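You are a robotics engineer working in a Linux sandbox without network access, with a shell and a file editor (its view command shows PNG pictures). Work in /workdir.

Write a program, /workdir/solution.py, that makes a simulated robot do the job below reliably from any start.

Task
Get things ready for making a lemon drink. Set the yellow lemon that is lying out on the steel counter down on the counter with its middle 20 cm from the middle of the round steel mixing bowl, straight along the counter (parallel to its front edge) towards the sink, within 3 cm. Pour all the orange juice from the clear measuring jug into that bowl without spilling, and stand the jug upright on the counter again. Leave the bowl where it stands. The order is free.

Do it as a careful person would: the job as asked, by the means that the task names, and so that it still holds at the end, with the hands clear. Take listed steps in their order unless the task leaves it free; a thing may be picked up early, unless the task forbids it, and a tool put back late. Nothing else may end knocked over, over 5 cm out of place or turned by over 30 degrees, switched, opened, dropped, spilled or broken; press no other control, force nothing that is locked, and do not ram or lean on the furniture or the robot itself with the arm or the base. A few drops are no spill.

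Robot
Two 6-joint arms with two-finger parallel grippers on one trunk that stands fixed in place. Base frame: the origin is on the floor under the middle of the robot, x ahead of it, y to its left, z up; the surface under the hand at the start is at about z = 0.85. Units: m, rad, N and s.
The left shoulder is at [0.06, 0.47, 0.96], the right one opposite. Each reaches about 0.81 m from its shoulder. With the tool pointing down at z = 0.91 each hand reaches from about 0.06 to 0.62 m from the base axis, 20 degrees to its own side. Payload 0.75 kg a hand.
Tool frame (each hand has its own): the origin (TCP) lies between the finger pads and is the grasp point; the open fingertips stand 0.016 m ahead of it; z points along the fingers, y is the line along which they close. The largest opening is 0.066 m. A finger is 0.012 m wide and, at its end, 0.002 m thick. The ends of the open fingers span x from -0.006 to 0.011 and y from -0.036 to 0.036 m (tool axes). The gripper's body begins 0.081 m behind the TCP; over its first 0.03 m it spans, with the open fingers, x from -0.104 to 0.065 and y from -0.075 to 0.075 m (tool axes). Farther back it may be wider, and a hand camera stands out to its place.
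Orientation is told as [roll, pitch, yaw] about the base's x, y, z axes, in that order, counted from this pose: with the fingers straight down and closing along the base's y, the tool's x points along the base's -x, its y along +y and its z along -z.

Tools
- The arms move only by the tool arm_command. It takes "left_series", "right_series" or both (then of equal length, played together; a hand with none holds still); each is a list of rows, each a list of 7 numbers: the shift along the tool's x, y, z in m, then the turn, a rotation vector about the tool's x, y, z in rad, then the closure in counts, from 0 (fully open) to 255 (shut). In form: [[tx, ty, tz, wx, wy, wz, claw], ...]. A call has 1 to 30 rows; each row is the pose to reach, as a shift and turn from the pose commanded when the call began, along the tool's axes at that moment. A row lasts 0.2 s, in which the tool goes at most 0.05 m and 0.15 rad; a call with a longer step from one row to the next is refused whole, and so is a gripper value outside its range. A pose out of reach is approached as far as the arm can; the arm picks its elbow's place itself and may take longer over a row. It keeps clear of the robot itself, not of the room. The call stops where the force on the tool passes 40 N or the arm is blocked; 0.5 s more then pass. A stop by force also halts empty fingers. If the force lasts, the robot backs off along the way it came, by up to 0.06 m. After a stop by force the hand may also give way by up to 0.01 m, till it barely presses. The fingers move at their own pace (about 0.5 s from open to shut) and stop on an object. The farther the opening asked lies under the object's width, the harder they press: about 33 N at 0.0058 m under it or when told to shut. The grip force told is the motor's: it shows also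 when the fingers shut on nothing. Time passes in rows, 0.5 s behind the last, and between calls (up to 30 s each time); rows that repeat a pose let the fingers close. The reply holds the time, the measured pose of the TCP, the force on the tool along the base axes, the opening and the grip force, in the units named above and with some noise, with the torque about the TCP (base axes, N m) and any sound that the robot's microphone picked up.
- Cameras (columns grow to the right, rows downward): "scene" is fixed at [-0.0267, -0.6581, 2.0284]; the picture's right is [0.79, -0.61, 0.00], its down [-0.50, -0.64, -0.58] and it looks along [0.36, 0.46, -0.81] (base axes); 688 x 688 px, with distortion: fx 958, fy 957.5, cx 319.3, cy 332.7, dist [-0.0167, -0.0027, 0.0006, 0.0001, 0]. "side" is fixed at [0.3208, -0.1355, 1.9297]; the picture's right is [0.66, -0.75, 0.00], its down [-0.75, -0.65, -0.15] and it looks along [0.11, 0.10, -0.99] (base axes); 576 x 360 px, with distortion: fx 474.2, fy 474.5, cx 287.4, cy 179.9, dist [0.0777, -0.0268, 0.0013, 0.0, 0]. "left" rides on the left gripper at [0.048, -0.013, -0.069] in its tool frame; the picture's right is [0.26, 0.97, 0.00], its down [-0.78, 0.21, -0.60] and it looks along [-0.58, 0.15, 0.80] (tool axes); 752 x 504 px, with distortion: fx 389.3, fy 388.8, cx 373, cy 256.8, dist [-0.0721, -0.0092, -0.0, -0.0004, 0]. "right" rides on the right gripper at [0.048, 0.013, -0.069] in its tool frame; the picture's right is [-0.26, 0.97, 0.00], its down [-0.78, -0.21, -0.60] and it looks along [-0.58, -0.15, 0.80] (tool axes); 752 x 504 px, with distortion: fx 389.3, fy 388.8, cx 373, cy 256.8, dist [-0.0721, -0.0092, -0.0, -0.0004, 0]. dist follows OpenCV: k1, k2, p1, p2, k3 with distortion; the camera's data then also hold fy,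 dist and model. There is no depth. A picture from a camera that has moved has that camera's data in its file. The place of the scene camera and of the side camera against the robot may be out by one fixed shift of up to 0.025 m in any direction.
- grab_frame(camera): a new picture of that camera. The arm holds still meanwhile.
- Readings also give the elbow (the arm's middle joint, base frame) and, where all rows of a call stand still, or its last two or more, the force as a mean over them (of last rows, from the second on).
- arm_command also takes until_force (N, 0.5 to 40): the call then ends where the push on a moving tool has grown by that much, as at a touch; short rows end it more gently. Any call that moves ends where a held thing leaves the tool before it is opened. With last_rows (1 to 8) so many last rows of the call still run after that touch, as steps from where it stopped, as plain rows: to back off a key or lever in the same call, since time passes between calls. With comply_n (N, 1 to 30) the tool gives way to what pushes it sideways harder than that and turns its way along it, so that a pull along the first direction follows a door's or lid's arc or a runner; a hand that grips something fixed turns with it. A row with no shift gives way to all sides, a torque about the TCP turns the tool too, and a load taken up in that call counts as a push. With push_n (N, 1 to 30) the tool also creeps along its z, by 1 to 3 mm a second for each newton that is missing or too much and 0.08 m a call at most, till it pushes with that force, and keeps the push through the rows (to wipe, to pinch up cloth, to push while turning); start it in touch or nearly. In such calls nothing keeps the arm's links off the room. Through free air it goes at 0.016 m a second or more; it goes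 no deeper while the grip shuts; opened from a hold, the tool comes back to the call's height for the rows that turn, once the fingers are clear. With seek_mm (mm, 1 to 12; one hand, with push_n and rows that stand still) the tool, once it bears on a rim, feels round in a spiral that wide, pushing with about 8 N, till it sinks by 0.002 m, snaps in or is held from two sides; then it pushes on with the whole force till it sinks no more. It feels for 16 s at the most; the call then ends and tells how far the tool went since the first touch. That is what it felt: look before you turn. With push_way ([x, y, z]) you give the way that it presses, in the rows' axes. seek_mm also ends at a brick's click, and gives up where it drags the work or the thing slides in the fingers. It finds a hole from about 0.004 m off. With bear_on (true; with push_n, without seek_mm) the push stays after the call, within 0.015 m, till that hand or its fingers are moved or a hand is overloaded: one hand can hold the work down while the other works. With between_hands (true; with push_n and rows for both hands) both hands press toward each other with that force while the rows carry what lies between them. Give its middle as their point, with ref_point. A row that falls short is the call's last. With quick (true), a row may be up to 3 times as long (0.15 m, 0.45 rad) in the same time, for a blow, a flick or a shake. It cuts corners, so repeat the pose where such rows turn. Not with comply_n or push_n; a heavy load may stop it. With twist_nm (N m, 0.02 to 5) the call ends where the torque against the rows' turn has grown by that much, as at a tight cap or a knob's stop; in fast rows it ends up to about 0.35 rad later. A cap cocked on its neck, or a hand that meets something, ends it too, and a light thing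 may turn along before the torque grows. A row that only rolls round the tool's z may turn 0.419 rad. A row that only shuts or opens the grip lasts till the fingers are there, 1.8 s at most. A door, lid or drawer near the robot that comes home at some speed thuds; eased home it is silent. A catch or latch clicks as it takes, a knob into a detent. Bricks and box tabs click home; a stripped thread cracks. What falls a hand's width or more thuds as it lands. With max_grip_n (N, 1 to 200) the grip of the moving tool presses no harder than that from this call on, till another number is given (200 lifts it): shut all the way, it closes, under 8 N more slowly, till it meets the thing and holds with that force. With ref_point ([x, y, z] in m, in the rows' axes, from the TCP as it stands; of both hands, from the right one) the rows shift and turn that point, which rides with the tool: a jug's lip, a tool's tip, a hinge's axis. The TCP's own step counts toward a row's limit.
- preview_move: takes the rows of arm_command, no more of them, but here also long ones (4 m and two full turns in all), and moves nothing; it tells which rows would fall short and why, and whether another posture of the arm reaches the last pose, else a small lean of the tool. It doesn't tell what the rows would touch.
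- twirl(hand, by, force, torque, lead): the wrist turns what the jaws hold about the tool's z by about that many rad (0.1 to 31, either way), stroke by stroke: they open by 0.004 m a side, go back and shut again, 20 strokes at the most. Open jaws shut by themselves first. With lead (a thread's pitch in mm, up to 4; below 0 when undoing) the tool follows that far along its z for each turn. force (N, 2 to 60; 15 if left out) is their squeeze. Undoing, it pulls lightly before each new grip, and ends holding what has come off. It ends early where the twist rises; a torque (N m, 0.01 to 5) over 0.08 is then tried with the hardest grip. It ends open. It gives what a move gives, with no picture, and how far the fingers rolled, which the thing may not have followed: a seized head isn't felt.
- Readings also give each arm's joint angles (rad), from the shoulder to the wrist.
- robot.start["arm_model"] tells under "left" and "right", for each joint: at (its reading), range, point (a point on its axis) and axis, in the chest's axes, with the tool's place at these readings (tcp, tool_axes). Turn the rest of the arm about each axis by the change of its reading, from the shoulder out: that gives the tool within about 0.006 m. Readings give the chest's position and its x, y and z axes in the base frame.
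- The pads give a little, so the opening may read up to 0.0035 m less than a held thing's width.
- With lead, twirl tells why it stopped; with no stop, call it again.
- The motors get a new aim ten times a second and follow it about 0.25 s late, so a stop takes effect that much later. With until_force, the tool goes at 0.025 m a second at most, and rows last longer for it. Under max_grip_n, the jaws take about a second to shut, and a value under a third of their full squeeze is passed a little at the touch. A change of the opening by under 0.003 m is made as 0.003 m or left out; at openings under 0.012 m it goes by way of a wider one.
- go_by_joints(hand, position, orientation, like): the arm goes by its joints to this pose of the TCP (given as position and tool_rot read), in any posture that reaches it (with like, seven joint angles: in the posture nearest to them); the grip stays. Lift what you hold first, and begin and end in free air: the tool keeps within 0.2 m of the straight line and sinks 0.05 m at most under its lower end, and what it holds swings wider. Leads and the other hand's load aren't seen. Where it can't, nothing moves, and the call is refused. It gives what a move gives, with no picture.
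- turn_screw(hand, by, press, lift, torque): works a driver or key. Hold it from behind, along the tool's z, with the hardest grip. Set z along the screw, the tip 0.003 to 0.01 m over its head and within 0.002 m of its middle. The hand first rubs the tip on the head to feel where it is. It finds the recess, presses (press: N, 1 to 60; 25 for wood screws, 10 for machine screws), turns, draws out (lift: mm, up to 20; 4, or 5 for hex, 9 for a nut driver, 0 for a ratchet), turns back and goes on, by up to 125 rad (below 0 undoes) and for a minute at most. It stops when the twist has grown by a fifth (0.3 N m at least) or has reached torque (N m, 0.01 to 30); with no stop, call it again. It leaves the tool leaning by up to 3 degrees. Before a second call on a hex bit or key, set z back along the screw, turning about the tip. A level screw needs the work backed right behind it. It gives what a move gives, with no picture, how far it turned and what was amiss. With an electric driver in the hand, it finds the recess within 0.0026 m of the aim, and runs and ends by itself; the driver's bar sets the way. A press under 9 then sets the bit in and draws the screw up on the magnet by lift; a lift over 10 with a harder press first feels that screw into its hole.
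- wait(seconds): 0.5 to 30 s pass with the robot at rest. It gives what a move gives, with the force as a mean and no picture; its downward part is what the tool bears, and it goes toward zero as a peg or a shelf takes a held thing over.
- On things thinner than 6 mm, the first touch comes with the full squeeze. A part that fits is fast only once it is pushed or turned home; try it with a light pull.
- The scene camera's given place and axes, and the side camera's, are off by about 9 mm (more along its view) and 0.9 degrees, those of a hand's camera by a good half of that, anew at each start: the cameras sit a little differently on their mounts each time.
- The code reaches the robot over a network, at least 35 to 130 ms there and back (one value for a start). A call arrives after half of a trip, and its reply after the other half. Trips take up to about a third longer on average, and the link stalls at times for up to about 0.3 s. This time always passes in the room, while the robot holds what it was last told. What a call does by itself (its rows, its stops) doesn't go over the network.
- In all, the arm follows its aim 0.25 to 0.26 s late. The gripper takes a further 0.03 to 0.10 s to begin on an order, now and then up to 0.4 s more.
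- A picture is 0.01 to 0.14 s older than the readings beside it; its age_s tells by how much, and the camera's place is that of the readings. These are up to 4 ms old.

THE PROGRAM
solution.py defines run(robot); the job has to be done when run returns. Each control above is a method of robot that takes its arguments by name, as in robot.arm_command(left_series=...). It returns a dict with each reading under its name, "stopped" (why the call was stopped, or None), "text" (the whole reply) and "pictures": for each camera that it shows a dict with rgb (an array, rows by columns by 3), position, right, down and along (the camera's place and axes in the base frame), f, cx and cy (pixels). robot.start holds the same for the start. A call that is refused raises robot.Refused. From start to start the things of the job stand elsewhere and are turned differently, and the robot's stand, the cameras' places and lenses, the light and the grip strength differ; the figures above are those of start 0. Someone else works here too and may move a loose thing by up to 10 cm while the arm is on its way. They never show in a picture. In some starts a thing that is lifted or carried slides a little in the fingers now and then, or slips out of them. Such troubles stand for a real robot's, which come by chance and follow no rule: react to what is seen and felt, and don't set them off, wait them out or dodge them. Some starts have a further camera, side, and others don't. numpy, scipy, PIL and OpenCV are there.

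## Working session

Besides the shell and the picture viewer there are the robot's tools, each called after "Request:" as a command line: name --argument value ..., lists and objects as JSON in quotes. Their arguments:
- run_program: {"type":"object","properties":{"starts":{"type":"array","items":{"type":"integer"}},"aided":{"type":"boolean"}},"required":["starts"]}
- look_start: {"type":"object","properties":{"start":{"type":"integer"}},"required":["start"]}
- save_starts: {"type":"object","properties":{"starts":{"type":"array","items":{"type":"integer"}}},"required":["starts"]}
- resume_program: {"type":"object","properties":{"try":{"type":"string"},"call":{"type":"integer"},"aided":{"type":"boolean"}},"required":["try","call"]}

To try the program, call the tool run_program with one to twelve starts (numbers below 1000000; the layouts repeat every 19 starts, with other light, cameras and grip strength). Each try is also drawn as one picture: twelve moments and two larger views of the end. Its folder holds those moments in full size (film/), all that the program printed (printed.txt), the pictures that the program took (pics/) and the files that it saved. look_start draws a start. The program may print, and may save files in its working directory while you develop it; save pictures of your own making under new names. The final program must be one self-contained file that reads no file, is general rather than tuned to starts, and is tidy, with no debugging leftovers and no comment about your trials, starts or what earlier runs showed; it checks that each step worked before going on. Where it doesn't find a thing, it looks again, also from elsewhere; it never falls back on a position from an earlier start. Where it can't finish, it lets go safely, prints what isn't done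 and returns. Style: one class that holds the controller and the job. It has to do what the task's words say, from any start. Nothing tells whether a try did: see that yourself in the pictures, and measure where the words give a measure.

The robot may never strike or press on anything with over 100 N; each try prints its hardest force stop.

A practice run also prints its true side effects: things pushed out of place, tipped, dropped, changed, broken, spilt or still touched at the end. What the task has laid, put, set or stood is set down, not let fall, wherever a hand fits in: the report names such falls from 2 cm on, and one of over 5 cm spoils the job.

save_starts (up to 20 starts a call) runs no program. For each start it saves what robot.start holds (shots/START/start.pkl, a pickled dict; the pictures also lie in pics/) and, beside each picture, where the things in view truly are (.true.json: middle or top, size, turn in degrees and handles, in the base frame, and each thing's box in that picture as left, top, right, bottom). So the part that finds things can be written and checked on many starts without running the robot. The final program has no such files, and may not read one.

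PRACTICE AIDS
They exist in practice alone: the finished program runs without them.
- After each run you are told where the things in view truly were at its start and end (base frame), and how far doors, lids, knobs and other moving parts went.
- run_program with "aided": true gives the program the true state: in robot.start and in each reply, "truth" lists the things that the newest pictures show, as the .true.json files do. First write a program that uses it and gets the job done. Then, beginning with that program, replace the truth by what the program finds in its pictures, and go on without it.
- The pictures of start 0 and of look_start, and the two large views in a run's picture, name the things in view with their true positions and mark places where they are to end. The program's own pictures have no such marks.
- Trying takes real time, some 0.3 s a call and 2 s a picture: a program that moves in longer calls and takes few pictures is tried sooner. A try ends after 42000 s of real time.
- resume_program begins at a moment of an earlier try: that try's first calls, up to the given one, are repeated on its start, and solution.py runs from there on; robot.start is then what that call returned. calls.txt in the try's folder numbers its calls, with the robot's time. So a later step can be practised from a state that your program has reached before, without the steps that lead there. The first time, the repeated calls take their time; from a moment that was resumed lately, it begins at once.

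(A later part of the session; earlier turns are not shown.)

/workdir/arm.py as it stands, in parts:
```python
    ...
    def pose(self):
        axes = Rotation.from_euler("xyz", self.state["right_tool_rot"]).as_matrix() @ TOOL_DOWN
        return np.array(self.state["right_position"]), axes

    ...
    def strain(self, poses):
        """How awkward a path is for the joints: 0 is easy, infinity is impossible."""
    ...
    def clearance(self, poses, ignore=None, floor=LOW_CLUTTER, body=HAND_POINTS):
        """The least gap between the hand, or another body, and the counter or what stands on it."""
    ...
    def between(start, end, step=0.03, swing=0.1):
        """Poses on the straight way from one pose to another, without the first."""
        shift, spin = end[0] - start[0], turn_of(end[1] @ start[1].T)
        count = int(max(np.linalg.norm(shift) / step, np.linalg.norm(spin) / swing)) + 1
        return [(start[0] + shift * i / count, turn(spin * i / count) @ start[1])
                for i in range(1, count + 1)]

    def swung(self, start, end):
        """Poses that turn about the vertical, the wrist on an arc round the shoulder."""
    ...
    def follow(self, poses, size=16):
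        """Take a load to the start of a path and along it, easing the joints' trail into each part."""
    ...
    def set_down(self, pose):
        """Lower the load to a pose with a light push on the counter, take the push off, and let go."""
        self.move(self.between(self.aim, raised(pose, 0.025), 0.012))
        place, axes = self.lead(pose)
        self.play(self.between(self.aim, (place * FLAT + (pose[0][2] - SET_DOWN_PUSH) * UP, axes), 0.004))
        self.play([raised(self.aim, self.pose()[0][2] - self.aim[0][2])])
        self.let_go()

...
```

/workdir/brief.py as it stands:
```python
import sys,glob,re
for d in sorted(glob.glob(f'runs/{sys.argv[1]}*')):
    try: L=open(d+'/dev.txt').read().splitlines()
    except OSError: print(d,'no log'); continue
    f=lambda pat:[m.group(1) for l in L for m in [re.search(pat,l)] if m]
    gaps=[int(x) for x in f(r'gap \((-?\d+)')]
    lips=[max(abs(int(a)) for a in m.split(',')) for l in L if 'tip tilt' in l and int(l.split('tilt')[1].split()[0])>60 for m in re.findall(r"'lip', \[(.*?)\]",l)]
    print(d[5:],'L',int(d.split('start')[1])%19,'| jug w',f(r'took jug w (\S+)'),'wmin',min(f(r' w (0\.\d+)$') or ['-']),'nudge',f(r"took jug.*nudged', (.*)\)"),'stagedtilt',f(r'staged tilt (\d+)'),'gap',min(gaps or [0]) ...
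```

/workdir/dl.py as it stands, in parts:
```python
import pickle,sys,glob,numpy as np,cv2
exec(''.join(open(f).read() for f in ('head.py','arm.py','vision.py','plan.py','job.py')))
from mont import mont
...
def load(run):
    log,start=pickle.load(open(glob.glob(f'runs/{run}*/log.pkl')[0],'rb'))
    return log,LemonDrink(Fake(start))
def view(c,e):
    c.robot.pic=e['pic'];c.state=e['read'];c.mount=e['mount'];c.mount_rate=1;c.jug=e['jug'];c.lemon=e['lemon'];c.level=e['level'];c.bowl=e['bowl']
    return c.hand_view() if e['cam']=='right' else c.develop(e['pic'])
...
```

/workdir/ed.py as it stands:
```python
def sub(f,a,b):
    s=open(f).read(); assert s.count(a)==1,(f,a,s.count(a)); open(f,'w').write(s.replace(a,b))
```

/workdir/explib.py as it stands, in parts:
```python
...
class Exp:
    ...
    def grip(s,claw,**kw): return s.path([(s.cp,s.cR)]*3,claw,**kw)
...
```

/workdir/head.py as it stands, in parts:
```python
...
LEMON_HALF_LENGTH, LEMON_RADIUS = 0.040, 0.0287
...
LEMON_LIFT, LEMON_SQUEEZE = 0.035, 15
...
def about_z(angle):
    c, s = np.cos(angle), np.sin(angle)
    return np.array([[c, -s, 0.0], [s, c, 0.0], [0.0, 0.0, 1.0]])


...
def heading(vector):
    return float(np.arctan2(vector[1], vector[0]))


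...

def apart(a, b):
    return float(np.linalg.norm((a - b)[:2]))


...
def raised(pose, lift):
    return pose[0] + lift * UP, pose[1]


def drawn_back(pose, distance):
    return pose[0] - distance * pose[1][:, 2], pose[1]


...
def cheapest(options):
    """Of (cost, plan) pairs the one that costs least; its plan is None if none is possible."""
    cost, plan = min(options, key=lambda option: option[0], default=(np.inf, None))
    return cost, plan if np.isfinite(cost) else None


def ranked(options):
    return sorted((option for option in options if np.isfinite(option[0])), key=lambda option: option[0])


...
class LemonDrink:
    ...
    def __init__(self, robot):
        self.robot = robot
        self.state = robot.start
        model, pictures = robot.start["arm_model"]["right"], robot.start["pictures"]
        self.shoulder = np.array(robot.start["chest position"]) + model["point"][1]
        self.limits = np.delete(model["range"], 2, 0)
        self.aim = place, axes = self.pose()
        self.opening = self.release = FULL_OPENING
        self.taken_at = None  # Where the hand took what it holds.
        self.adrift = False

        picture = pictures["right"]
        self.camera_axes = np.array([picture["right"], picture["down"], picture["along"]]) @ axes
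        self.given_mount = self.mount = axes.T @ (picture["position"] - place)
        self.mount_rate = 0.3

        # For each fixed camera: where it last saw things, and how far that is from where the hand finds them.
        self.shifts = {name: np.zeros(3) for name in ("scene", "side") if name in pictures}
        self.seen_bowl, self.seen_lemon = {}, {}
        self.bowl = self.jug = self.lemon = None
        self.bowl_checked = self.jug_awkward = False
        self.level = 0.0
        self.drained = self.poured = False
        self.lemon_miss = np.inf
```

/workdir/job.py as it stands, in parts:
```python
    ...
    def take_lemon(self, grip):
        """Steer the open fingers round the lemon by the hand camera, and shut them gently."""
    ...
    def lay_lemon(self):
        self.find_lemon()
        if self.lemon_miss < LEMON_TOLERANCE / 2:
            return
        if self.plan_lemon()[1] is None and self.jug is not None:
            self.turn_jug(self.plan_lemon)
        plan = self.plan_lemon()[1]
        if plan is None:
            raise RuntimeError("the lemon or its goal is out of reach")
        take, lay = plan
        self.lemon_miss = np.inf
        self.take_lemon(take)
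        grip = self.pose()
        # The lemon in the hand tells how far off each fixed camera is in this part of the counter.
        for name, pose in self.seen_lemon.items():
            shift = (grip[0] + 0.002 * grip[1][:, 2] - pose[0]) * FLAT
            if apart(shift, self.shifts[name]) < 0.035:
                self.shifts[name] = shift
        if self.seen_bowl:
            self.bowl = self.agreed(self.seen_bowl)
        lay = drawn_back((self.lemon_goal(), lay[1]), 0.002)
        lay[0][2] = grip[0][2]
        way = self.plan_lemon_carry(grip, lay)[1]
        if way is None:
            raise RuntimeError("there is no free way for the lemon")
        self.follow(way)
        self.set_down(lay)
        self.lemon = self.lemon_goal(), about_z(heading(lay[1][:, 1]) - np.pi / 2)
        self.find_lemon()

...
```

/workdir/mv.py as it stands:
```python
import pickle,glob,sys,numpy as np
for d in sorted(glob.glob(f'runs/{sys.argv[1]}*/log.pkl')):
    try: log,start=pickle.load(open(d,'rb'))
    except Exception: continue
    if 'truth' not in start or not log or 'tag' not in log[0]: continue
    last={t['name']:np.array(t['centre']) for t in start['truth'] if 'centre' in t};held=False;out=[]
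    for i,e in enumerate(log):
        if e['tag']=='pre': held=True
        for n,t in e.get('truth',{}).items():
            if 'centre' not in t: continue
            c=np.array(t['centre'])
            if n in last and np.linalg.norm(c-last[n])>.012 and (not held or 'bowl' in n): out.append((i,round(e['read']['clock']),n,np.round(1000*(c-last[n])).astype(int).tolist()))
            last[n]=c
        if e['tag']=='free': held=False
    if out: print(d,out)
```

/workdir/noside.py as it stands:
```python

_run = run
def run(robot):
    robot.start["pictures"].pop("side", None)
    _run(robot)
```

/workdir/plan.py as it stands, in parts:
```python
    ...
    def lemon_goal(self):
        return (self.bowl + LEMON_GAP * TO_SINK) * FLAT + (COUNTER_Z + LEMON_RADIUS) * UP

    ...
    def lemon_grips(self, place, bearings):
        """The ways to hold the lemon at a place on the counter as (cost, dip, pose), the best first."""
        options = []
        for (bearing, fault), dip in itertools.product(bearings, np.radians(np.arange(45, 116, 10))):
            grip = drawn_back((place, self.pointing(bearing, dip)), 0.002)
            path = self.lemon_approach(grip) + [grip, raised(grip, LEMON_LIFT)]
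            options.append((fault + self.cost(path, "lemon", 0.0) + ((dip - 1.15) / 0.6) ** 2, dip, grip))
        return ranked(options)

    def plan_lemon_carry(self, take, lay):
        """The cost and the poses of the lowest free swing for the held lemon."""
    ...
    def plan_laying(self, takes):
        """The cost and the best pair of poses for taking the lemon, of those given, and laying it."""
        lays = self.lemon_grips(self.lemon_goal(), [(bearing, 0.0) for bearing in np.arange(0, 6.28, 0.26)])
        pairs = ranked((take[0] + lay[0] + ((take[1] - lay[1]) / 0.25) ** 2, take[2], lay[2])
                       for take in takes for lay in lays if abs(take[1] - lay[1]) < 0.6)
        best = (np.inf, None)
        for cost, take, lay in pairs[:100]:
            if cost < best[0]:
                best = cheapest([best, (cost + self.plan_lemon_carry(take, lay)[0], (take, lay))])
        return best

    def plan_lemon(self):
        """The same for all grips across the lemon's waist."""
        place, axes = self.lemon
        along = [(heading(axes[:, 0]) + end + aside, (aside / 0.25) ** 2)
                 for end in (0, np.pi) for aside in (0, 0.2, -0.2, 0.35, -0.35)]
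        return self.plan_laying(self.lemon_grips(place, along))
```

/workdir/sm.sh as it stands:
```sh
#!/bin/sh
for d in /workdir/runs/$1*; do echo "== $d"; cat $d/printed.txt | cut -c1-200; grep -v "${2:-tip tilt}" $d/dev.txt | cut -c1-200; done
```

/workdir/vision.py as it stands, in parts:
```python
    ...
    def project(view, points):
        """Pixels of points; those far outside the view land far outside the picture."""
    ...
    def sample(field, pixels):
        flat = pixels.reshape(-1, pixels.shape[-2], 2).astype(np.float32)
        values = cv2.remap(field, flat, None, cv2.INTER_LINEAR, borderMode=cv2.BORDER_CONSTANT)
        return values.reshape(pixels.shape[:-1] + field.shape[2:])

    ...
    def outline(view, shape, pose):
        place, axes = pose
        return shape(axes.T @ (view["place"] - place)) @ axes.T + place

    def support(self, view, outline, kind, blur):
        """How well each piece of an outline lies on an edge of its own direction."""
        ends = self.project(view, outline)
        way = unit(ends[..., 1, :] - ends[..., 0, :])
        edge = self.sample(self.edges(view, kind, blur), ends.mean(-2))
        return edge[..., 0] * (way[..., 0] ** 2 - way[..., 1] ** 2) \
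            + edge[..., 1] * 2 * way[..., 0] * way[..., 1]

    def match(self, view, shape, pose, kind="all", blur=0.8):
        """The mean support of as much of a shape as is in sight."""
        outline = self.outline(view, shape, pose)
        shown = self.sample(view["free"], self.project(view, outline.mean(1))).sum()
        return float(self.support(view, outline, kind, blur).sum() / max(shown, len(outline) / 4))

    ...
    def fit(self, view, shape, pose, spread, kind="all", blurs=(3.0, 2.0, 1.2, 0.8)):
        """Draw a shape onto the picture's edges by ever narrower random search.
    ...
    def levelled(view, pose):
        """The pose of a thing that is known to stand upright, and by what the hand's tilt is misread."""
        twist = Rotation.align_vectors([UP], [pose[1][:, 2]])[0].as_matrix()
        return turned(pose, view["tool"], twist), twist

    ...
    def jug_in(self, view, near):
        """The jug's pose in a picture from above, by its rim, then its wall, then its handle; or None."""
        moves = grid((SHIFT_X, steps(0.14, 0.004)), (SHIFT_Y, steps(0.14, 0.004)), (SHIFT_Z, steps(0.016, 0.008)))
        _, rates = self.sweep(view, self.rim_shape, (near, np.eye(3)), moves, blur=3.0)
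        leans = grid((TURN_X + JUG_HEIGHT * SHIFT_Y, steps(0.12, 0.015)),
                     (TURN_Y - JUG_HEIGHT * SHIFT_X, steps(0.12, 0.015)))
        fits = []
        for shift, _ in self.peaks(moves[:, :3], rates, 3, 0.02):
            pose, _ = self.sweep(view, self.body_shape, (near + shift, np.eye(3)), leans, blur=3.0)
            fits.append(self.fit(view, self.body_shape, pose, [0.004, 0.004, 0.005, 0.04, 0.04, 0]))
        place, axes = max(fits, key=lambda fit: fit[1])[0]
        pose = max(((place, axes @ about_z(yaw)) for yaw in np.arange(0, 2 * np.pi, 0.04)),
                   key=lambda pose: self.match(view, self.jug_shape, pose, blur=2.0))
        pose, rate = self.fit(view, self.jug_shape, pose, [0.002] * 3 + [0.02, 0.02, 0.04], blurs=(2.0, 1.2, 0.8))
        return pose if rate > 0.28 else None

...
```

```bash
cd /workdir && python3 brief.py 027 && sh sm.sh 027_start117 && sh sm.sh 027_start121 && sh sm.sh 027_start123 XXX; grep -h "\] lemon\|\] bowl" runs/027_start{114,116,118,120}/dev.txt; python3 mv.py 027
```

```text
027_start114 L 0 | jug w ['0.0095'] wmin 0.0092 nudge ['[0, 0, 1], 0'] stagedtilt ['5'] gap 35 lip 22 downtilt ['4'] | rates 0.28 0.25 | lem ['[-2, 3, 1]'] ['[9, 9]'] [] ['fmax 32 cpu 54']
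027_start115 L 1 | jug w ['0.0086'] wmin 0.0065 nudge ['[1, 0, 0], 0'] stagedtilt ['14'] gap 48 lip 43 downtilt ['2'] | rates 0.32 0.27 | lem ['[1, 0, 0]'] ['[5, 0]'] [] ['fmax 32 cpu 61']
027_start116 L 2 | jug w ['0.0081'] wmin 0.0081 nudge ['[0, 0, 1], 0'] stagedtilt ['7'] gap 40 lip 16 downtilt ['3'] | rates 0.28 0.32 | lem ['[0, 0, 1]'] ['[14, 4]'] [] ['fmax 33 cpu 59']
027_start117 L 3 | jug w ['0.0099', '0.0096'] wmin 0.0093 nudge ['[0, -1, 1], 0', '[0, 0, 0], 0'] stagedtilt ['8'] gap 50 lip 40 downtilt ['3', '3'] | rates 0.27 0.24 | lem ['[0, 2, 1]', '[1, 0, 0]'] ['[-3, 0]'] ['FAILED pour_juice', 'REGAIN [  43.  -20.  150. -106.   32.  128.]', 'FAILED lay_lemon'] ['fmax 32 cpu 90']
027_start118 L 4 | jug w ['0.0096'] wmin 0.0096 nudge ['[-2, -8, 1], -3'] stagedtilt ['12'] gap 26 lip 29 downtilt ['2'] | rates 0.33 0.25 | lem ['[6, 1, 1]'] ['[-15, 6]'] [] ['fmax 31 cpu 61']
027_start119 L 5 | jug w ['0.009'] wmin 0.0084 nudge ['[0, 0, 0], 0'] stagedtilt ['10'] gap 41 lip 52 downtilt ['3'] | rates 0.32 0.26 | lem ['[0, -2, 1]'] ['[1, -1]'] [] ['fmax 34 cpu 62']
027_start120 L 6 | jug w ['0.0095'] wmin 0.0095 nudge ['[3, 1, 0], -1'] stagedtilt ['7'] gap 30 lip 47 downtilt ['3'] | rates 0.25 0.24 | lem ['[1, 2, 1]'] ['[3, 14]'] [] ['fmax 30 cpu 60']
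027_start121 L 7 | jug w ['0.0094'] wmin 0.0095 nudge ['[0, 0, 1], 0'] stagedtilt ['6'] gap 36 lip 42 downtilt ['15'] | rates 0.17 0.39 | lem ['[-1, -1, 1]'] ['[0, -7]'] ['FAILED pour_juice'] ['fmax 37 cpu 85']
027_start122 L 8 | jug w ['0.0095'] wmin 0.0095 nudge ['[0, 0, 1], 0'] stagedtilt ['2'] gap 39 lip 31 downtilt ['1'] | rates 0.43 0.34 | lem ['[1, 1, 1]'] ['[-4, -7]'] [] ['fmax 30 cpu 54']
027_start123 L 9 | jug w ['0.0092'] wmin 0.0056 nudge ['[2, 2, 0], -1'] stagedtilt ['10'] gap 43 lip 46 downtilt ['3'] | rates 0.31 0.31 | lem ['[1, 0, 0]'] ['[11, 2]'] ['REGAIN [ 59.  49.  56. -74.  82. 100.]'] ['fmax 40 cpu 63']
== /workdir/runs/027_start117
   STOP 65.3 stopped in row 12 (right hand): the held thing left the tool; the commanded pose is now the measured one clock: 65.3 left_position: [0.3001, 0.4697, 1.1583] left_tool_rot: [-0.004, 0.005,
pour_juice: what the hand holds has slid too far
lay_lemon: there is no free way for the lemon
[5]   track bowl_shape #0 rate 0.41 shift [-25, 31, 11] rot [2.1 0.9 1.6]
[5] bowl [0.479 0.162 0.85 ] mount [-4, -2, 2] 0.53 shifts {'scene': [-20, 20, 0]} ('err', [6, 3])
[14]   jug_in #1 match 0.49 level 0.030
[14] jug [ 0.452 -0.212  0.852] -82 level 0.0295 ('err', [0, 1, 2], -3)
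[19]   track filled_jug_shape #2 rate 0.41 shift [-3, 14, 5] rot [ 3.3 -0.4 -0.2]
[32]   track filled #3 rate 0.27 shift(tool) [10, 1, 0] n 10
[44]   track filled #4 rate 0.32 shift(tool) [4, -3, -2] n 12
[52]   track filled #5 rate 0.37 shift(tool) [1, -1, 1] n 12
[58]   pre-shut jug [0, 0, 0] 0 handle in read tool [-16, -1, 12]
[60] took jug w 0.0099 q [-140.   35.  160.] dip 25 twist [-3.3  0.4  0. ] ('nudged', [0, -1, 1], 0)
[65] FAILED pour_juice
[73]   down printed measuring jug [0.47, -0.226, 0.924] tilt 3 foot 0.846 trail [-3, 2, -1]
[78]   free [([0.329, -0.076, 0.878], -178.0, 0), ([0.471, -0.223, 0.922], -82.0, 0)]
[78] REGAIN [  43.  -20.  150. -106.   32.  128.]
[87] regained [ -9. -22.  76.   1. 116.  -8.] [1, 1, 2]
[88] lemon [ 0.333 -0.069  0.879] miss {'scene': [-147, -32]} ('true miss', [-144, -35], 'tilt', 0)
[88] take lemon bearing -10 dip 75
[96]   lemon_near #10 ([-11, 4, 0], -179, 0.36)
[99]   lemon_near #11 ([0, -1, -1], -180, 0.28)
[102]   lemon_near #12 ([0, -1, 0], 179, 0.24)
[106] took lemon w 0.0531 13.3 ('nudged', [0, 2, 1], 'tcp-lemon', [-6, 6, -2])
[106] FAILED lay_lemon
[112]   down lemon [0.328, -0.066, 0.879] tilt 17 foot 0.838 trail [1, -1, 0]
[117]   free [([0.323, -0.064, 0.878], -172.0, 25), ([0.471, -0.223, 0.922], -82.0, 0)]
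[119]   jug_in #17 match 0.50 level 0.030
[119] jug [ 0.47  -0.21   0.852] -86 level 0.0295 ('err', [1, 0, 3], -4)
[124]   track filled_jug_shape #18 rate 0.41 shift [-3, 15, 4] rot [ 3.4 -0.5  0.2]
[136]   track filled #19 rate 0.30 shift(tool) [11, 0, -2] n 12
[148]   track filled #20 rate 0.34 shift(tool) [2, -2, 1] n 12
[155]   track filled #21 rate 0.35 shift(tool) [0, -1, 1] n 12
[161]   pre-shut jug [0, 0, 0] 0 handle in read tool [-15, -2, 11]
[163] took jug w 0.0096 q [-131.   34.  153.] dip 25 twist [-3.4  0.5  0. ] ('nudged', [0, 0, 0], 0)
[172]    staged tilt 8 read 2 centre true-read [6, -4, -12] gap (66, 'lipz', 194, 'lip', [-78, -147]) trail [0, 2, 16] F 21 w 0.0099
[172] tip span 0.573 bowl [0.47  0.164 0.85 ]
[218] stand shift [-10, -32, 0] 0
[231]   down printed measuring jug [0.465, -0.257, 0.924] tilt 3 foot 0.847 trail [-2, 3, 1]
[236]   free [([0.323, -0.064, 0.878], -172.0, 25), ([0.466, -0.251, 0.922], -84.0, 0)]
[241]   jug_in #34 match 0.48 level 0.000
[241] jug [ 0.465 -0.237  0.852] -88 level 0.0 ('err', [1, 0, 3], -4)
[247] lemon [ 0.321 -0.058  0.879] miss {'scene': [-150, -22]} ('true miss', [-150, -23], 'tilt', 25)
[247] take lemon bearing -4 dip 55
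[255]   lemon_near #35 ([-11, 3, -1], 3, 0.47)
[258]   lemon_near #36 ([3, -1, -2], 1, 0.51)
[260]   lemon_near #37 ([0, -1, -1], -2, 0.44)
[264] took lemon w 0.0519 13.6 ('nudged', [1, 0, 0], 'tcp-lemon', [-12, 6, -3])
[277]   down lemon [0.469, -0.036, 0.879] tilt 31 foot 0.835 trail [1, -3, 1]
[282]   free [([0.47, -0.041, 0.878], -140.0, 25), ([0.466, -0.251, 0.922], -84.0, 0)]
[288] lemon [ 0.457 -0.036  0.879] miss {'scene': [-5, 0]} ('true miss', [-3, 0], 'tilt', 25)
[290] END fmax 32 cpu 90
== /workdir/runs/027_start121
pour_juice: the jug is no longer where it was seen
[6]   track bowl_shape #0 rate 0.42 shift [-7, -18, -19] rot [-3.8  1.1  0.4]
[6] bowl [0.485 0.199 0.85 ] mount [-4, -5, -1] 0.63 shifts {'scene': [-1, 3, 0]} ('err', [4, 2])
[15]   jug_in #1 match 0.43 level 0.029
[15] jug [ 0.409 -0.378  0.848] 168 level 0.029 ('err', [5, -1, -2], -136)
[24]   track filled_jug_shape #2 rate 0.32 shift [-18, 11, -1] rot [-0.2  1.7  2.9]
[34]   track filled #3 rate 0.17 shift(tool) [-7, -6, -1] n 2
[48] FAILED pour_juice
[62]   free [([0.349, -0.094, 0.878], -27.0, 0), ([0.412, -0.388, 0.922], -56.0, 0)]
[67] lemon [ 0.358 -0.096  0.879] miss {'scene': [-127, -95]} ('true miss', [-132, -91], 'tilt', 0)
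[67] take lemon bearing -29 dip 55
[74]   lemon_near #6 ([0, -8, 3], 151, 0.5)
[79]   lemon_near #7 ([1, -1, -2], 152, 0.42)
[84]   lemon_near #8 ([0, 1, 0], 153, 0.39)
[89] took lemon w 0.052 13.8 ('nudged', [-1, -1, 1], 'tcp-lemon', [10, -9, -1])
[102]   down lemon [0.48, -0.009, 0.879] tilt 3 foot 0.848 trail [-4, 1, 0]
[106]   free [([0.481, -0.01, 0.878], 41.0, 0), ([0.412, -0.388, 0.922], -56.0, 0)]
[111] lemon [ 0.489 -0.014  0.879] miss {'scene': [3, -5]} ('true miss', [0, -7], 'tilt', 0)
[114]   jug_in #13 match 0.45 level 0.029
[114] jug [ 0.41  -0.376  0.849] -56 level 0.029 ('err', [6, 1, -1], 0)
[120]   track filled_jug_shape #14 rate 0.44 shift [-18, 8, -6] rot [-0.5  2.4  0.8]
[133]   track filled #15 rate 0.32 shift(tool) [-2, -1, -6] n 12
[145]   track filled #16 rate 0.32 shift(tool) [-2, -3, 1] n 12
[152]   track filled #17 rate 0.35 shift(tool) [-1, -2, 4] n 12
[159]   pre-shut jug [0, 0, 0] 0 handle in read tool [6, -4, -4]
[161] took jug w 0.0094 q [  97.   46. -130.] dip 25 twist [ 0.5 -2.4  0. ] ('nudged', [0, 0, 1], 0)
[175]    staged tilt 6 read 0 centre true-read [-7, 2, -18] gap (57, 'lipz', 176, 'lip', [-75, -145]) trail [0, 2, 10] F 22 w 0.0112
[175] tip span 0.58 bowl [0.487 0.191 0.85 ]
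[219] stand shift [0, 0, 0] 0
[236]   down printed measuring jug [0.411, -0.383, 0.929] tilt 15 foot 0.832 trail [-2, 0, 2]
[241]   free [([0.481, -0.01, 0.878], 41.0, 0), ([0.405, -0.387, 0.922], -64.0, 0)]
[245]   jug_in #30 match 0.41 level 0.000
[245] jug [ 0.404 -0.374  0.848] -63 level 0.0 ('err', [5, 1, -2], 1)
[250] lemon [ 0.489 -0.014  0.879] miss {'scene': [3, -5]} ('true miss', [0, -7], 'tilt', 0)
[252] END fmax 37 cpu 85
== /workdir/runs/027_start123
   STOP 75.4 stopped in row 1 (right hand): the force on the tool passed its limit at 40 N (the readings are from after the stop); the commanded pose is now the measured one clock: 75.4 left_position:
[6]   track bowl_shape #0 rate 0.42 shift [10, 11, -5] rot [-2.9 -1.2  0.2]
[6] bowl [0.538 0.212 0.85 ] mount [2, -5, -4] 0.54 shifts {'scene': [4, 27, 0]} ('err', [1, 5])
[14]   jug_in #1 match 0.46 level 0.029
[14] jug [ 0.549 -0.213  0.852] 63 level 0.0285 ('err', [4, 1, 2], 2)
[21]   track filled_jug_shape #2 rate 0.42 shift [3, -4, 9] rot [-1.9 -1.2  0.4]
[32]   track filled #3 rate 0.36 shift(tool) [-2, 4, -2] n 12
[48]   track filled #4 rate 0.36 shift(tool) [0, -1, -1] n 12
[59]   track filled #5 rate 0.31 shift(tool) [1, 0, 0] n 10
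[68]   pre-shut jug [0, 0, 0] 0 handle in read tool [5, -8, 9]
[70] took jug w 0.0092 q [-75.  74.  99.] dip 20 twist [1.9 1.2 0. ] ('nudged', [2, 2, 0], -1)
[83]    staged tilt 10 read 1 centre true-read [0, -3, -11] gap (80, 'lipz', 185, 'lip', [-112, -131]) trail [-3, -5, 21] F 19 w 0.009
[83] tip span 0.581 bowl [0.538 0.212 0.85 ]
[91]    tip tilt 57 read 51 centre true-read [-3, -11, 0] gap (50, 'lipz', 100, 'lip', [-44, -29]) trail [3, -2, 8] F 24 w 0.0087
[98]    tip tilt 79 read 74 centre true-read [-2, -14, 2] gap (43, 'lipz', 49, 'lip', [-46, -32]) trail [5, -2, 1] F 10 w 0.0087
[104]    tip tilt 103 read 99 centre true-read [1, -15, 5] gap (51, 'lipz', 36, 'lip', [-46, -29]) trail [4, -3, 3] F 23 w 0.0084
[120]    tip tilt 98 read 96 centre true-read [2, -17, 3] gap (70, 'lipz', 57, 'lip', [-38, -35]) trail [-6, -8, 29] F 37 w 0.0056
[126]    tip tilt 43 read 39 centre true-read [0, -17, -4] gap (68, 'lipz', 157, 'lip', [-52, -49]) trail [-3, -8, 25] F 31 w 0.0056
[127] stand shift [0, 0, 0] 0
[142]   down printed measuring jug [0.544, -0.196, 0.925] tilt 3 foot 0.849 trail [0, 0, 1]
[146]   free [([0.436, -0.022, 0.878], -126.0, 0), ([0.546, -0.199, 0.922], 60.0, 0)]
[146] REGAIN [ 59.  49.  56. -74.  82. 100.]
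[156] regained [ -9. -21.  75.   1. 116.  -8.] [-1, 2, 0]
[159]   jug_in #18 match 0.45 level 0.000
[159] jug [ 0.543 -0.209  0.851] 62 level 0.0 ('err', [4, 1, 2], 2)
[165] lemon [ 0.428 -0.017  0.879] miss {'scene': [-110, -30]} ('true miss', [-101, -29], 'tilt', 0)
[165] take lemon bearing 54 dip 55
[173]   lemon_near #19 ([4, -7, -3], 57, 0.39)
[178]   lemon_near #20 ([-1, 1, 0], 58, 0.31)
[180]   lemon_near #21 ([1, 2, -1], 62, 0.36)
[186] took lemon w 0.0529 13.3 ('nudged', [1, 0, 0], 'tcp-lemon', [-5, 3, 0])
[196]   down lemon [0.547, 0.01, 0.879] tilt 0 foot 0.85 trail [1, -2, 0]
[200]   free [([0.548, 0.009, 0.878], -134.0, 0), ([0.546, -0.199, 0.922], 60.0, 0)]
[206] lemon [0.544 0.01  0.879] miss {'scene': [0, -1]} ('true miss', [11, 2], 'tilt', 0)
[209] END fmax 40 cpu 63
[6] bowl [0.478 0.192 0.85 ] mount [-2, -3, 8] 0.57 shifts {'scene': [-25, 3, 0]} ('err', [-8, 12])
[154] lemon [ 0.355 -0.068  0.879] miss {'scene': [-122, -60]} ('true miss', [-114, -53], 'tilt', 0)
[201] lemon [ 0.493 -0.006  0.879] miss {'scene': [3, 2]} ('true miss', [9, 9], 'tilt', 0)
[4] bowl [0.497 0.102 0.85 ] mount [-4, 1, -7] 0.46 shifts {'scene': [-9, 1, 0]} ('err', [10, -3])
[151] lemon [ 0.382 -0.14   0.879] miss {'scene': [-115, -42]} ('true miss', [-118, -29], 'tilt', 0)
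[197] lemon [ 0.503 -0.083  0.879] miss {'scene': [14, 0]} ('true miss', [14, 4], 'tilt', 25)
[4] bowl [0.471 0.096 0.85 ] mount [-7, -1, 14] 0.43 shifts {'scene': [39, 44, 0]} ('err', [10, 9])
[158] lemon [ 0.337 -0.1    0.879] miss {'scene': [-134, 3]} ('true miss', [-141, 13], 'tilt', 0)
[196] lemon [ 0.443 -0.098  0.879] miss {'scene': [-10, 2]} ('true miss', [-15, 6], 'tilt', 25)
[6] bowl [0.506 0.194 0.85 ] mount [-3, 1, 1] 0.55 shifts {'scene': [16, -13, 0]} ('err', [0, 0])
[155] lemon [ 0.406 -0.1    0.879] miss {'scene': [-100, -95]} ('true miss', [-100, -88], 'tilt', 0)
[194] lemon [0.511 0.01  0.879] miss {'scene': [4, 11]} ('true miss', [3, 14], 'tilt', 0)
```

```bash
cd /workdir && python3 dl.py 027_start121 1 2 3 4 13 14
```

```text
(no output)
```

View /workdir/v/show.png

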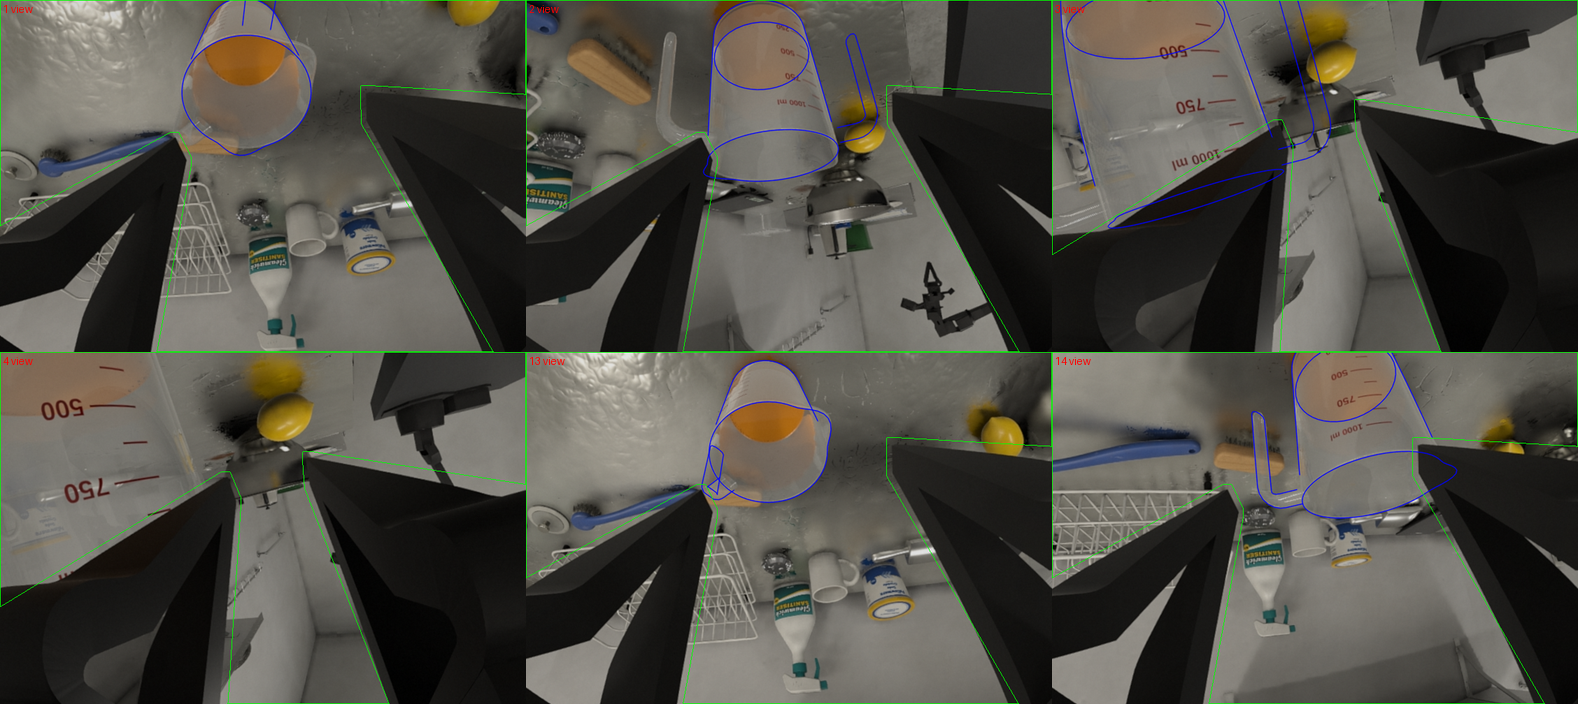

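```bash
cd /workdir && cat > t32.py <<'E'
from dl import *
import pickle
D=[];Y=np.arange(0,2*np.pi,.04)
for d in sorted(glob.glob('runs/01[3-8]_*/log.pkl')+glob.glob('runs/02[57]_*/log.pkl')):
    run=d.split('/')[1];log,c=load(run)
    for i,e in enumerate(log):
        over=e.get('fit') and e['fit'][0]=='jug_shape'
        side=e.get('fit') and e['fit'][0]=='filled_jug_shape' and e['read']['right_gripper_width']>.06
        if not(over or side) or 'printed measuring jug' not in e['truth']: continue
        v=view(c,e);p,a=e['fit'][1]
        (p,a),_=c.fit(v,c.body_shape,(p,a),[.002]*3+[.02,.02,0],blurs=(2.,1.2,.8))
        a=a@about_z(-heading(c.levelled(v,(p,a))[0][1][:,0]))
        S={2.0:[],1.2:[]};F=[];L=[]
        for y in Y:
            o=c.outline(v,c.jug_shape,(p,a@about_z(y)));px=c.project(v,o)
            for b in S:S[b].append(c.support(v,o,'all',b))
            F.append(c.sample(v['free'],px.mean(1)));L.append(np.linalg.norm(px[:,1]-px[:,0],axis=1))
        D.append(dict(run=run,i=i,over=bool(over),true=np.radians(e['truth']['printed measuring jug']['yaw']),S={b:np.array(S[b]) for b in S},F=np.array(F),L=np.array(L)))
pickle.dump(D,open('v/yaw.pkl','wb'));print(len(D))
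E
python3 t32.py; cat > t33.py <<'E'
import pickle,numpy as np
D=pickle.load(open('v/yaw.pkl','rb'));Y=np.arange(0,2*np.pi,.04)
def ev(name,f):
  for over in (True,False):
    ms=[]
    for d in D:
        if d['over']!=over: continue
        s=f(d);e=np.abs((Y-d['true']+np.pi)%(2*np.pi)-np.pi);ms.append((s[e<.15].max()-s[e>.4].max(),d['run'][1:],d['i']))
    ms.sort();med=np.median([m[0] for m in ms])
    print(name,'over' if over else 'side',len(ms),f'med {med:.3f}',[(round(float(m[0]/med),2),m[1],m[2]) for m in ms[:4]])
ev('match',lambda d:d['S'][2.0].sum(1)/d['F'].sum(1))
for blur in(2.0,1.2):
  for b in(0,.1,.2):
    ev(f'blur{blur} b{b}',lambda d:(d['S'][blur]-b*d['F']).sum(1))
    ev(f'blur{blur} b{b} len',lambda d:((d['S'][blur]-b*d['F'])*np.minimum(d['L'],12)).sum(1))
E
python3 t33.py
```

```text
166
match over 107 med 0.047 [(-0.38, '18_start67', 18), (-0.1, '15_start56', 18), (-0.03, '27_start121', 1), (0.09, '18_start75', 23)]
match side 59 med 0.047 [(-0.43, '25_start79', 2), (-0.39, '27_start117', 2), (-0.12, '18_start60', 2), (-0.07, '14_start51', 11)]
blur2.0 b0 over 107 med 14.447 [(0.5, '15_start53', 18), (0.5, '18_start67', 18), (0.61, '25_start67', 1), (0.65, '27_start121', 30)]
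blur2.0 b0 side 59 med 9.781 [(0.04, '25_start78', 18), (0.29, '15_start40', 2), (0.33, '25_start82', 2), (0.41, '18_start70', 2)]
blur2.0 b0 len over 107 med 74.533 [(0.46, '15_start53', 18), (0.61, '27_start121', 30), (0.69, '27_start118', 18), (0.72, '25_start80', 18)]
blur2.0 b0 len side 59 med 51.652 [(-0.13, '25_start78', 18), (0.37, '25_start82', 2), (0.38, '15_start40', 2), (0.57, '14_start51', 11)]
blur2.0 b0.1 over 107 med 13.155 [(0.5, '18_start67', 18), (0.59, '25_start67', 18), (0.63, '27_start121', 30), (0.66, '15_start53', 18)]
blur2.0 b0.1 side 59 med 9.827 [(0.09, '25_start78', 18), (0.27, '15_start40', 2), (0.28, '25_start82', 2), (0.37, '18_start70', 2)]
blur2.0 b0.1 len over 107 med 72.377 [(0.57, '15_start53', 18), (0.66, '18_start75', 22), (0.69, '27_start121', 30), (0.7, '27_start123', 1)]
blur2.0 b0.1 len side 59 med 53.437 [(0.02, '25_start78', 18), (0.36, '15_start40', 2), (0.36, '25_start82', 2), (0.62, '15_start42', 2)]
blur2.0 b0.2 over 107 med 10.432 [(0.1, '18_start67', 18), (0.31, '25_start67', 18), (0.37, '27_start121', 30), (0.4, '15_start56', 18)]
blur2.0 b0.2 side 59 med 8.353 [(0.04, '18_start70', 2), (0.09, '25_start78', 18), (0.15, '15_start40', 2), (0.19, '18_start60', 2)]
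blur2.0 b0.2 len over 107 med 63.312 [(0.47, '18_start75', 22), (0.58, '15_start56', 18), (0.6, '18_start67', 18), (0.62, '18_start75', 23)]
blur2.0 b0.2 len side 59 med 53.619 [(0.12, '25_start78', 18), (0.27, '15_start40', 2), (0.31, '25_start82', 2), (0.34, '27_start118', 2)]
blur1.2 b0 over 107 med 17.668 [(0.45, '15_start53', 18), (0.54, '18_start67', 18), (0.56, '27_start121', 30), (0.59, '25_start66', 18)]
blur1.2 b0 side 59 med 12.156 [(0.13, '25_start82', 2), (0.14, '25_start78', 18), (0.26, '15_start40', 2), (0.34, '18_start70', 2)]
blur1.2 b0 len over 107 med 90.541 [(0.44, '15_start53', 18), (0.59, '27_start118', 18), (0.6, '27_start121', 30), (0.7, '25_start80', 18)]
blur1.2 b0 len side 59 med 68.512 [(-0.03, '25_start78', 18), (0.28, '25_start82', 2), (0.31, '15_start40', 2), (0.57, '18_start70', 2)]
blur1.2 b0.1 over 107 med 16.922 [(0.5, '18_start67', 18), (0.56, '15_start53', 18), (0.61, '27_start121', 30), (0.62, '25_start66', 18)]
blur1.2 b0.1 side 59 med 12.344 [(0.14, '25_start82', 2), (0.18, '25_start78', 18), (0.27, '15_start40', 2), (0.3, '18_start70', 2)]
blur1.2 b0.1 len over 107 med 87.936 [(0.53, '15_start53', 18), (0.53, '18_start75', 22), (0.61, '27_start118', 18), (0.65, '27_start121', 30)]
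blur1.2 b0.1 len side 59 med 69.959 [(0.07, '25_start78', 18), (0.21, '25_start82', 2), (0.29, '15_start40', 2), (0.52, '15_start42', 2)]
blur1.2 b0.2 over 107 med 14.270 [(0.22, '18_start67', 18), (0.42, '25_start67', 18), (0.43, '27_start121', 30), (0.45, '15_start56', 18)]
blur1.2 b0.2 side 59 med 12.080 [(0.08, '18_start70', 2), (0.13, '25_start78', 18), (0.14, '25_start82', 2), (0.15, '15_start40', 2)]
blur1.2 b0.2 len over 107 med 80.356 [(0.36, '18_start75', 22), (0.58, '15_start56', 18), (0.61, '18_start67', 18), (0.64, '18_start75', 23)]
blur1.2 b0.2 len side 59 med 69.087 [(0.13, '25_start82', 2), (0.14, '25_start78', 18), (0.22, '15_start40', 2), (0.4, '15_start42', 2)]
```

```bash
cd /workdir && python3 - <<'E'
from ed import sub
sub('vision.py','key=lambda pose: self.match(view, self.jug_shape, pose, blur=2.0))','key=lambda pose: self.support(view, self.outline(view, self.jug_shape, pose), "all", 2.0).sum())')
E
cat > t34.py <<'E'
from dl import *
R=[]
for d in sorted(glob.glob('runs/018_*/log.pkl')+glob.glob('runs/02[57]_*/log.pkl')):
    run=d.split('/')[1];log,c=load(run)
    for i,e in enumerate(log):
        if e.get('fit') and e['fit'][0]=='filled_jug_shape' and e['read']['right_gripper_width']>.06:
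            v=view(c,e);p=e['fit'][1]
            R.append((round(c.match(v,c.handle_shape,p),2),round(c.match(v,c.handle_shape,p,blur=1.2),2),run,i,round(max(c.match(v,c.handle_shape,(p[0],p[1]@about_z(y))) for y in np.arange(.5,5.8,.1)),2)))
for r in sorted(R)[:12]: print(r)
E
python3 t34.py; cat > t35.py <<'E'
from dl import *
log,c=load('027_start117');e=log[12];view(c,e);c.bowl=e['bowl']
k=[i for i,e in enumerate(log) if e['tag']=='shut'][1];e0=log[10]
c.lemon=e0['lemon'];cost,(take,lay)=c.plan_lemon();print(cost,take[0],lay[0],np.degrees([heading(take[1][:,1])-np.pi/2,heading(lay[1][:,1])-np.pi/2]),c.jug[0],c.bowl)
c.state=log[k]['read'];grip=c.pose();print(grip[0])
for nm,t in(('plan',take),('real',grip)):
  for lift in (LEMON_LIFT,.19):
    sw=c.swung(raised(t,lift),raised(lay,lift));P=c.between(t,sw[0])+sw+c.between(sw[-1],lay)
    print(nm,lift,'strain',c.strain(P),'clear',c.clearance(P,'lemon',0.),'gap',c.clearance(sw,'lemon',-1.,np.zeros((1,3)))-LEMON_RADIUS)
print(c.plan_laying([(0,np.radians(75),grip)])[0])
E
python3 t35.py
```

```text
(-0.0, -0.0, '027_start121', 2, 0.36)
(0.14, 0.14, '025_start78', 18, 0.16)
(0.17, 0.16, '027_start118', 2, 0.13)
(0.19, 0.18, '025_start80', 2, 0.14)
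(0.23, 0.2, '027_start116', 2, 0.1)
(0.24, 0.22, '018_start71', 11, 0.14)
(0.25, 0.2, '018_start70', 2, 0.11)
(0.26, 0.22, '025_start78', 2, 0.11)
(0.26, 0.23, '018_start60', 2, 0.11)
(0.27, 0.24, '027_start117', 2, 0.23)
(0.28, 0.26, '018_start67', 2, 0.13)
(0.29, 0.26, '025_start67', 2, 0.13)
4.357910115986938 [ 0.332 -0.069  0.881] [ 0.479 -0.038  0.881] [-9.815 74.485] [ 0.441 -0.212  0.84 ] [0.479 0.162 0.85 ]
[ 0.323 -0.068  0.877]
plan 0.035 strain 0.031197736077247015 clear 0.011670340798763688 gap 0.03861179986437485
plan 0.19 strain inf clear 0.012341938543269926 gap 0.08824583982118546
real 0.035 strain 0.031197736077247015 clear 0.012341938543269926 gap 0.03770060808498793
real 0.19 strain inf clear 0.012341938543269926 gap 0.08715102047410905
3.970677593961776
```

```bash
cd /workdir && python3 - <<'E'
from ed import sub
sub('head.py','''def apart(a, b):''','''def dip_of(pose):
    return float(np.arctan2(-pose[1][2, 2], -pose[1][2, 0]))


def apart(a, b):''')
sub('plan.py','''        """The ways to hold the lemon at a place on the counter as (cost, dip, pose), the best first."""''','''        """The ways to hold the lemon at a place on the counter as (cost, pose), the best first."""''')
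sub('plan.py','((dip - 1.15) / 0.6) ** 2, dip, grip))','((dip - 1.15) / 0.6) ** 2, grip))')
sub('plan.py','''        """The cost and the best pair of poses for taking the lemon, of those given, and laying it."""''','''        """The cost, and the best of the given grips on the lemon with its swing and the pose to lay it."""''')
sub('plan.py','''        pairs = ranked((take[0] + lay[0] + ((take[1] - lay[1]) / 0.25) ** 2, take[2], lay[2])
                       for take in takes for lay in lays if abs(take[1] - lay[1]) < 0.6)
        best = (np.inf, None)
        for cost, take, lay in pairs[:100]:
            if cost < best[0]:
                best = cheapest([best, (cost + self.plan_lemon_carry(take, lay)[0], (take, lay))])
        return best
''','''        pairs = ranked((taking + laying + ((dip_of(take) - dip_of(lay)) / 0.25) ** 2, take, lay)
                       for taking, take in takes for laying, lay in lays if abs(dip_of(take) - dip_of(lay)) < 0.6)
        best = (np.inf, None)
        for cost, take, lay in pairs[:100]:
            if cost < best[0]:
                carrying, way = self.plan_lemon_carry(take, lay)
                best = cheapest([best, (cost + carrying, (take, way, lay))])
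        return best
''')
sub('job.py','''        take, lay = plan
        self.lemon_miss = np.inf
        self.take_lemon(take)
''','''        self.lemon_miss = np.inf
        self.take_lemon(plan[0])
''')
sub('job.py','''        lay = drawn_back((self.lemon_goal(), lay[1]), 0.002)
        lay[0][2] = grip[0][2]
        way = self.plan_lemon_carry(grip, lay)[1]
        if way is None:
            raise RuntimeError("there is no free way for the lemon")
        self.follow(way)
        self.set_down(lay)
''','''        plan = self.plan_laying([(0.0, grip)])[1]
        if plan is None:
            raise RuntimeError("there is no free way for the lemon")
        _, way, lay = plan
        self.follow(way)
        self.set_down(raised(lay, grip[0][2] - lay[0][2]))
''')
E
./build.sh dev.py noside.py && echo ok
```

```text
ok
```

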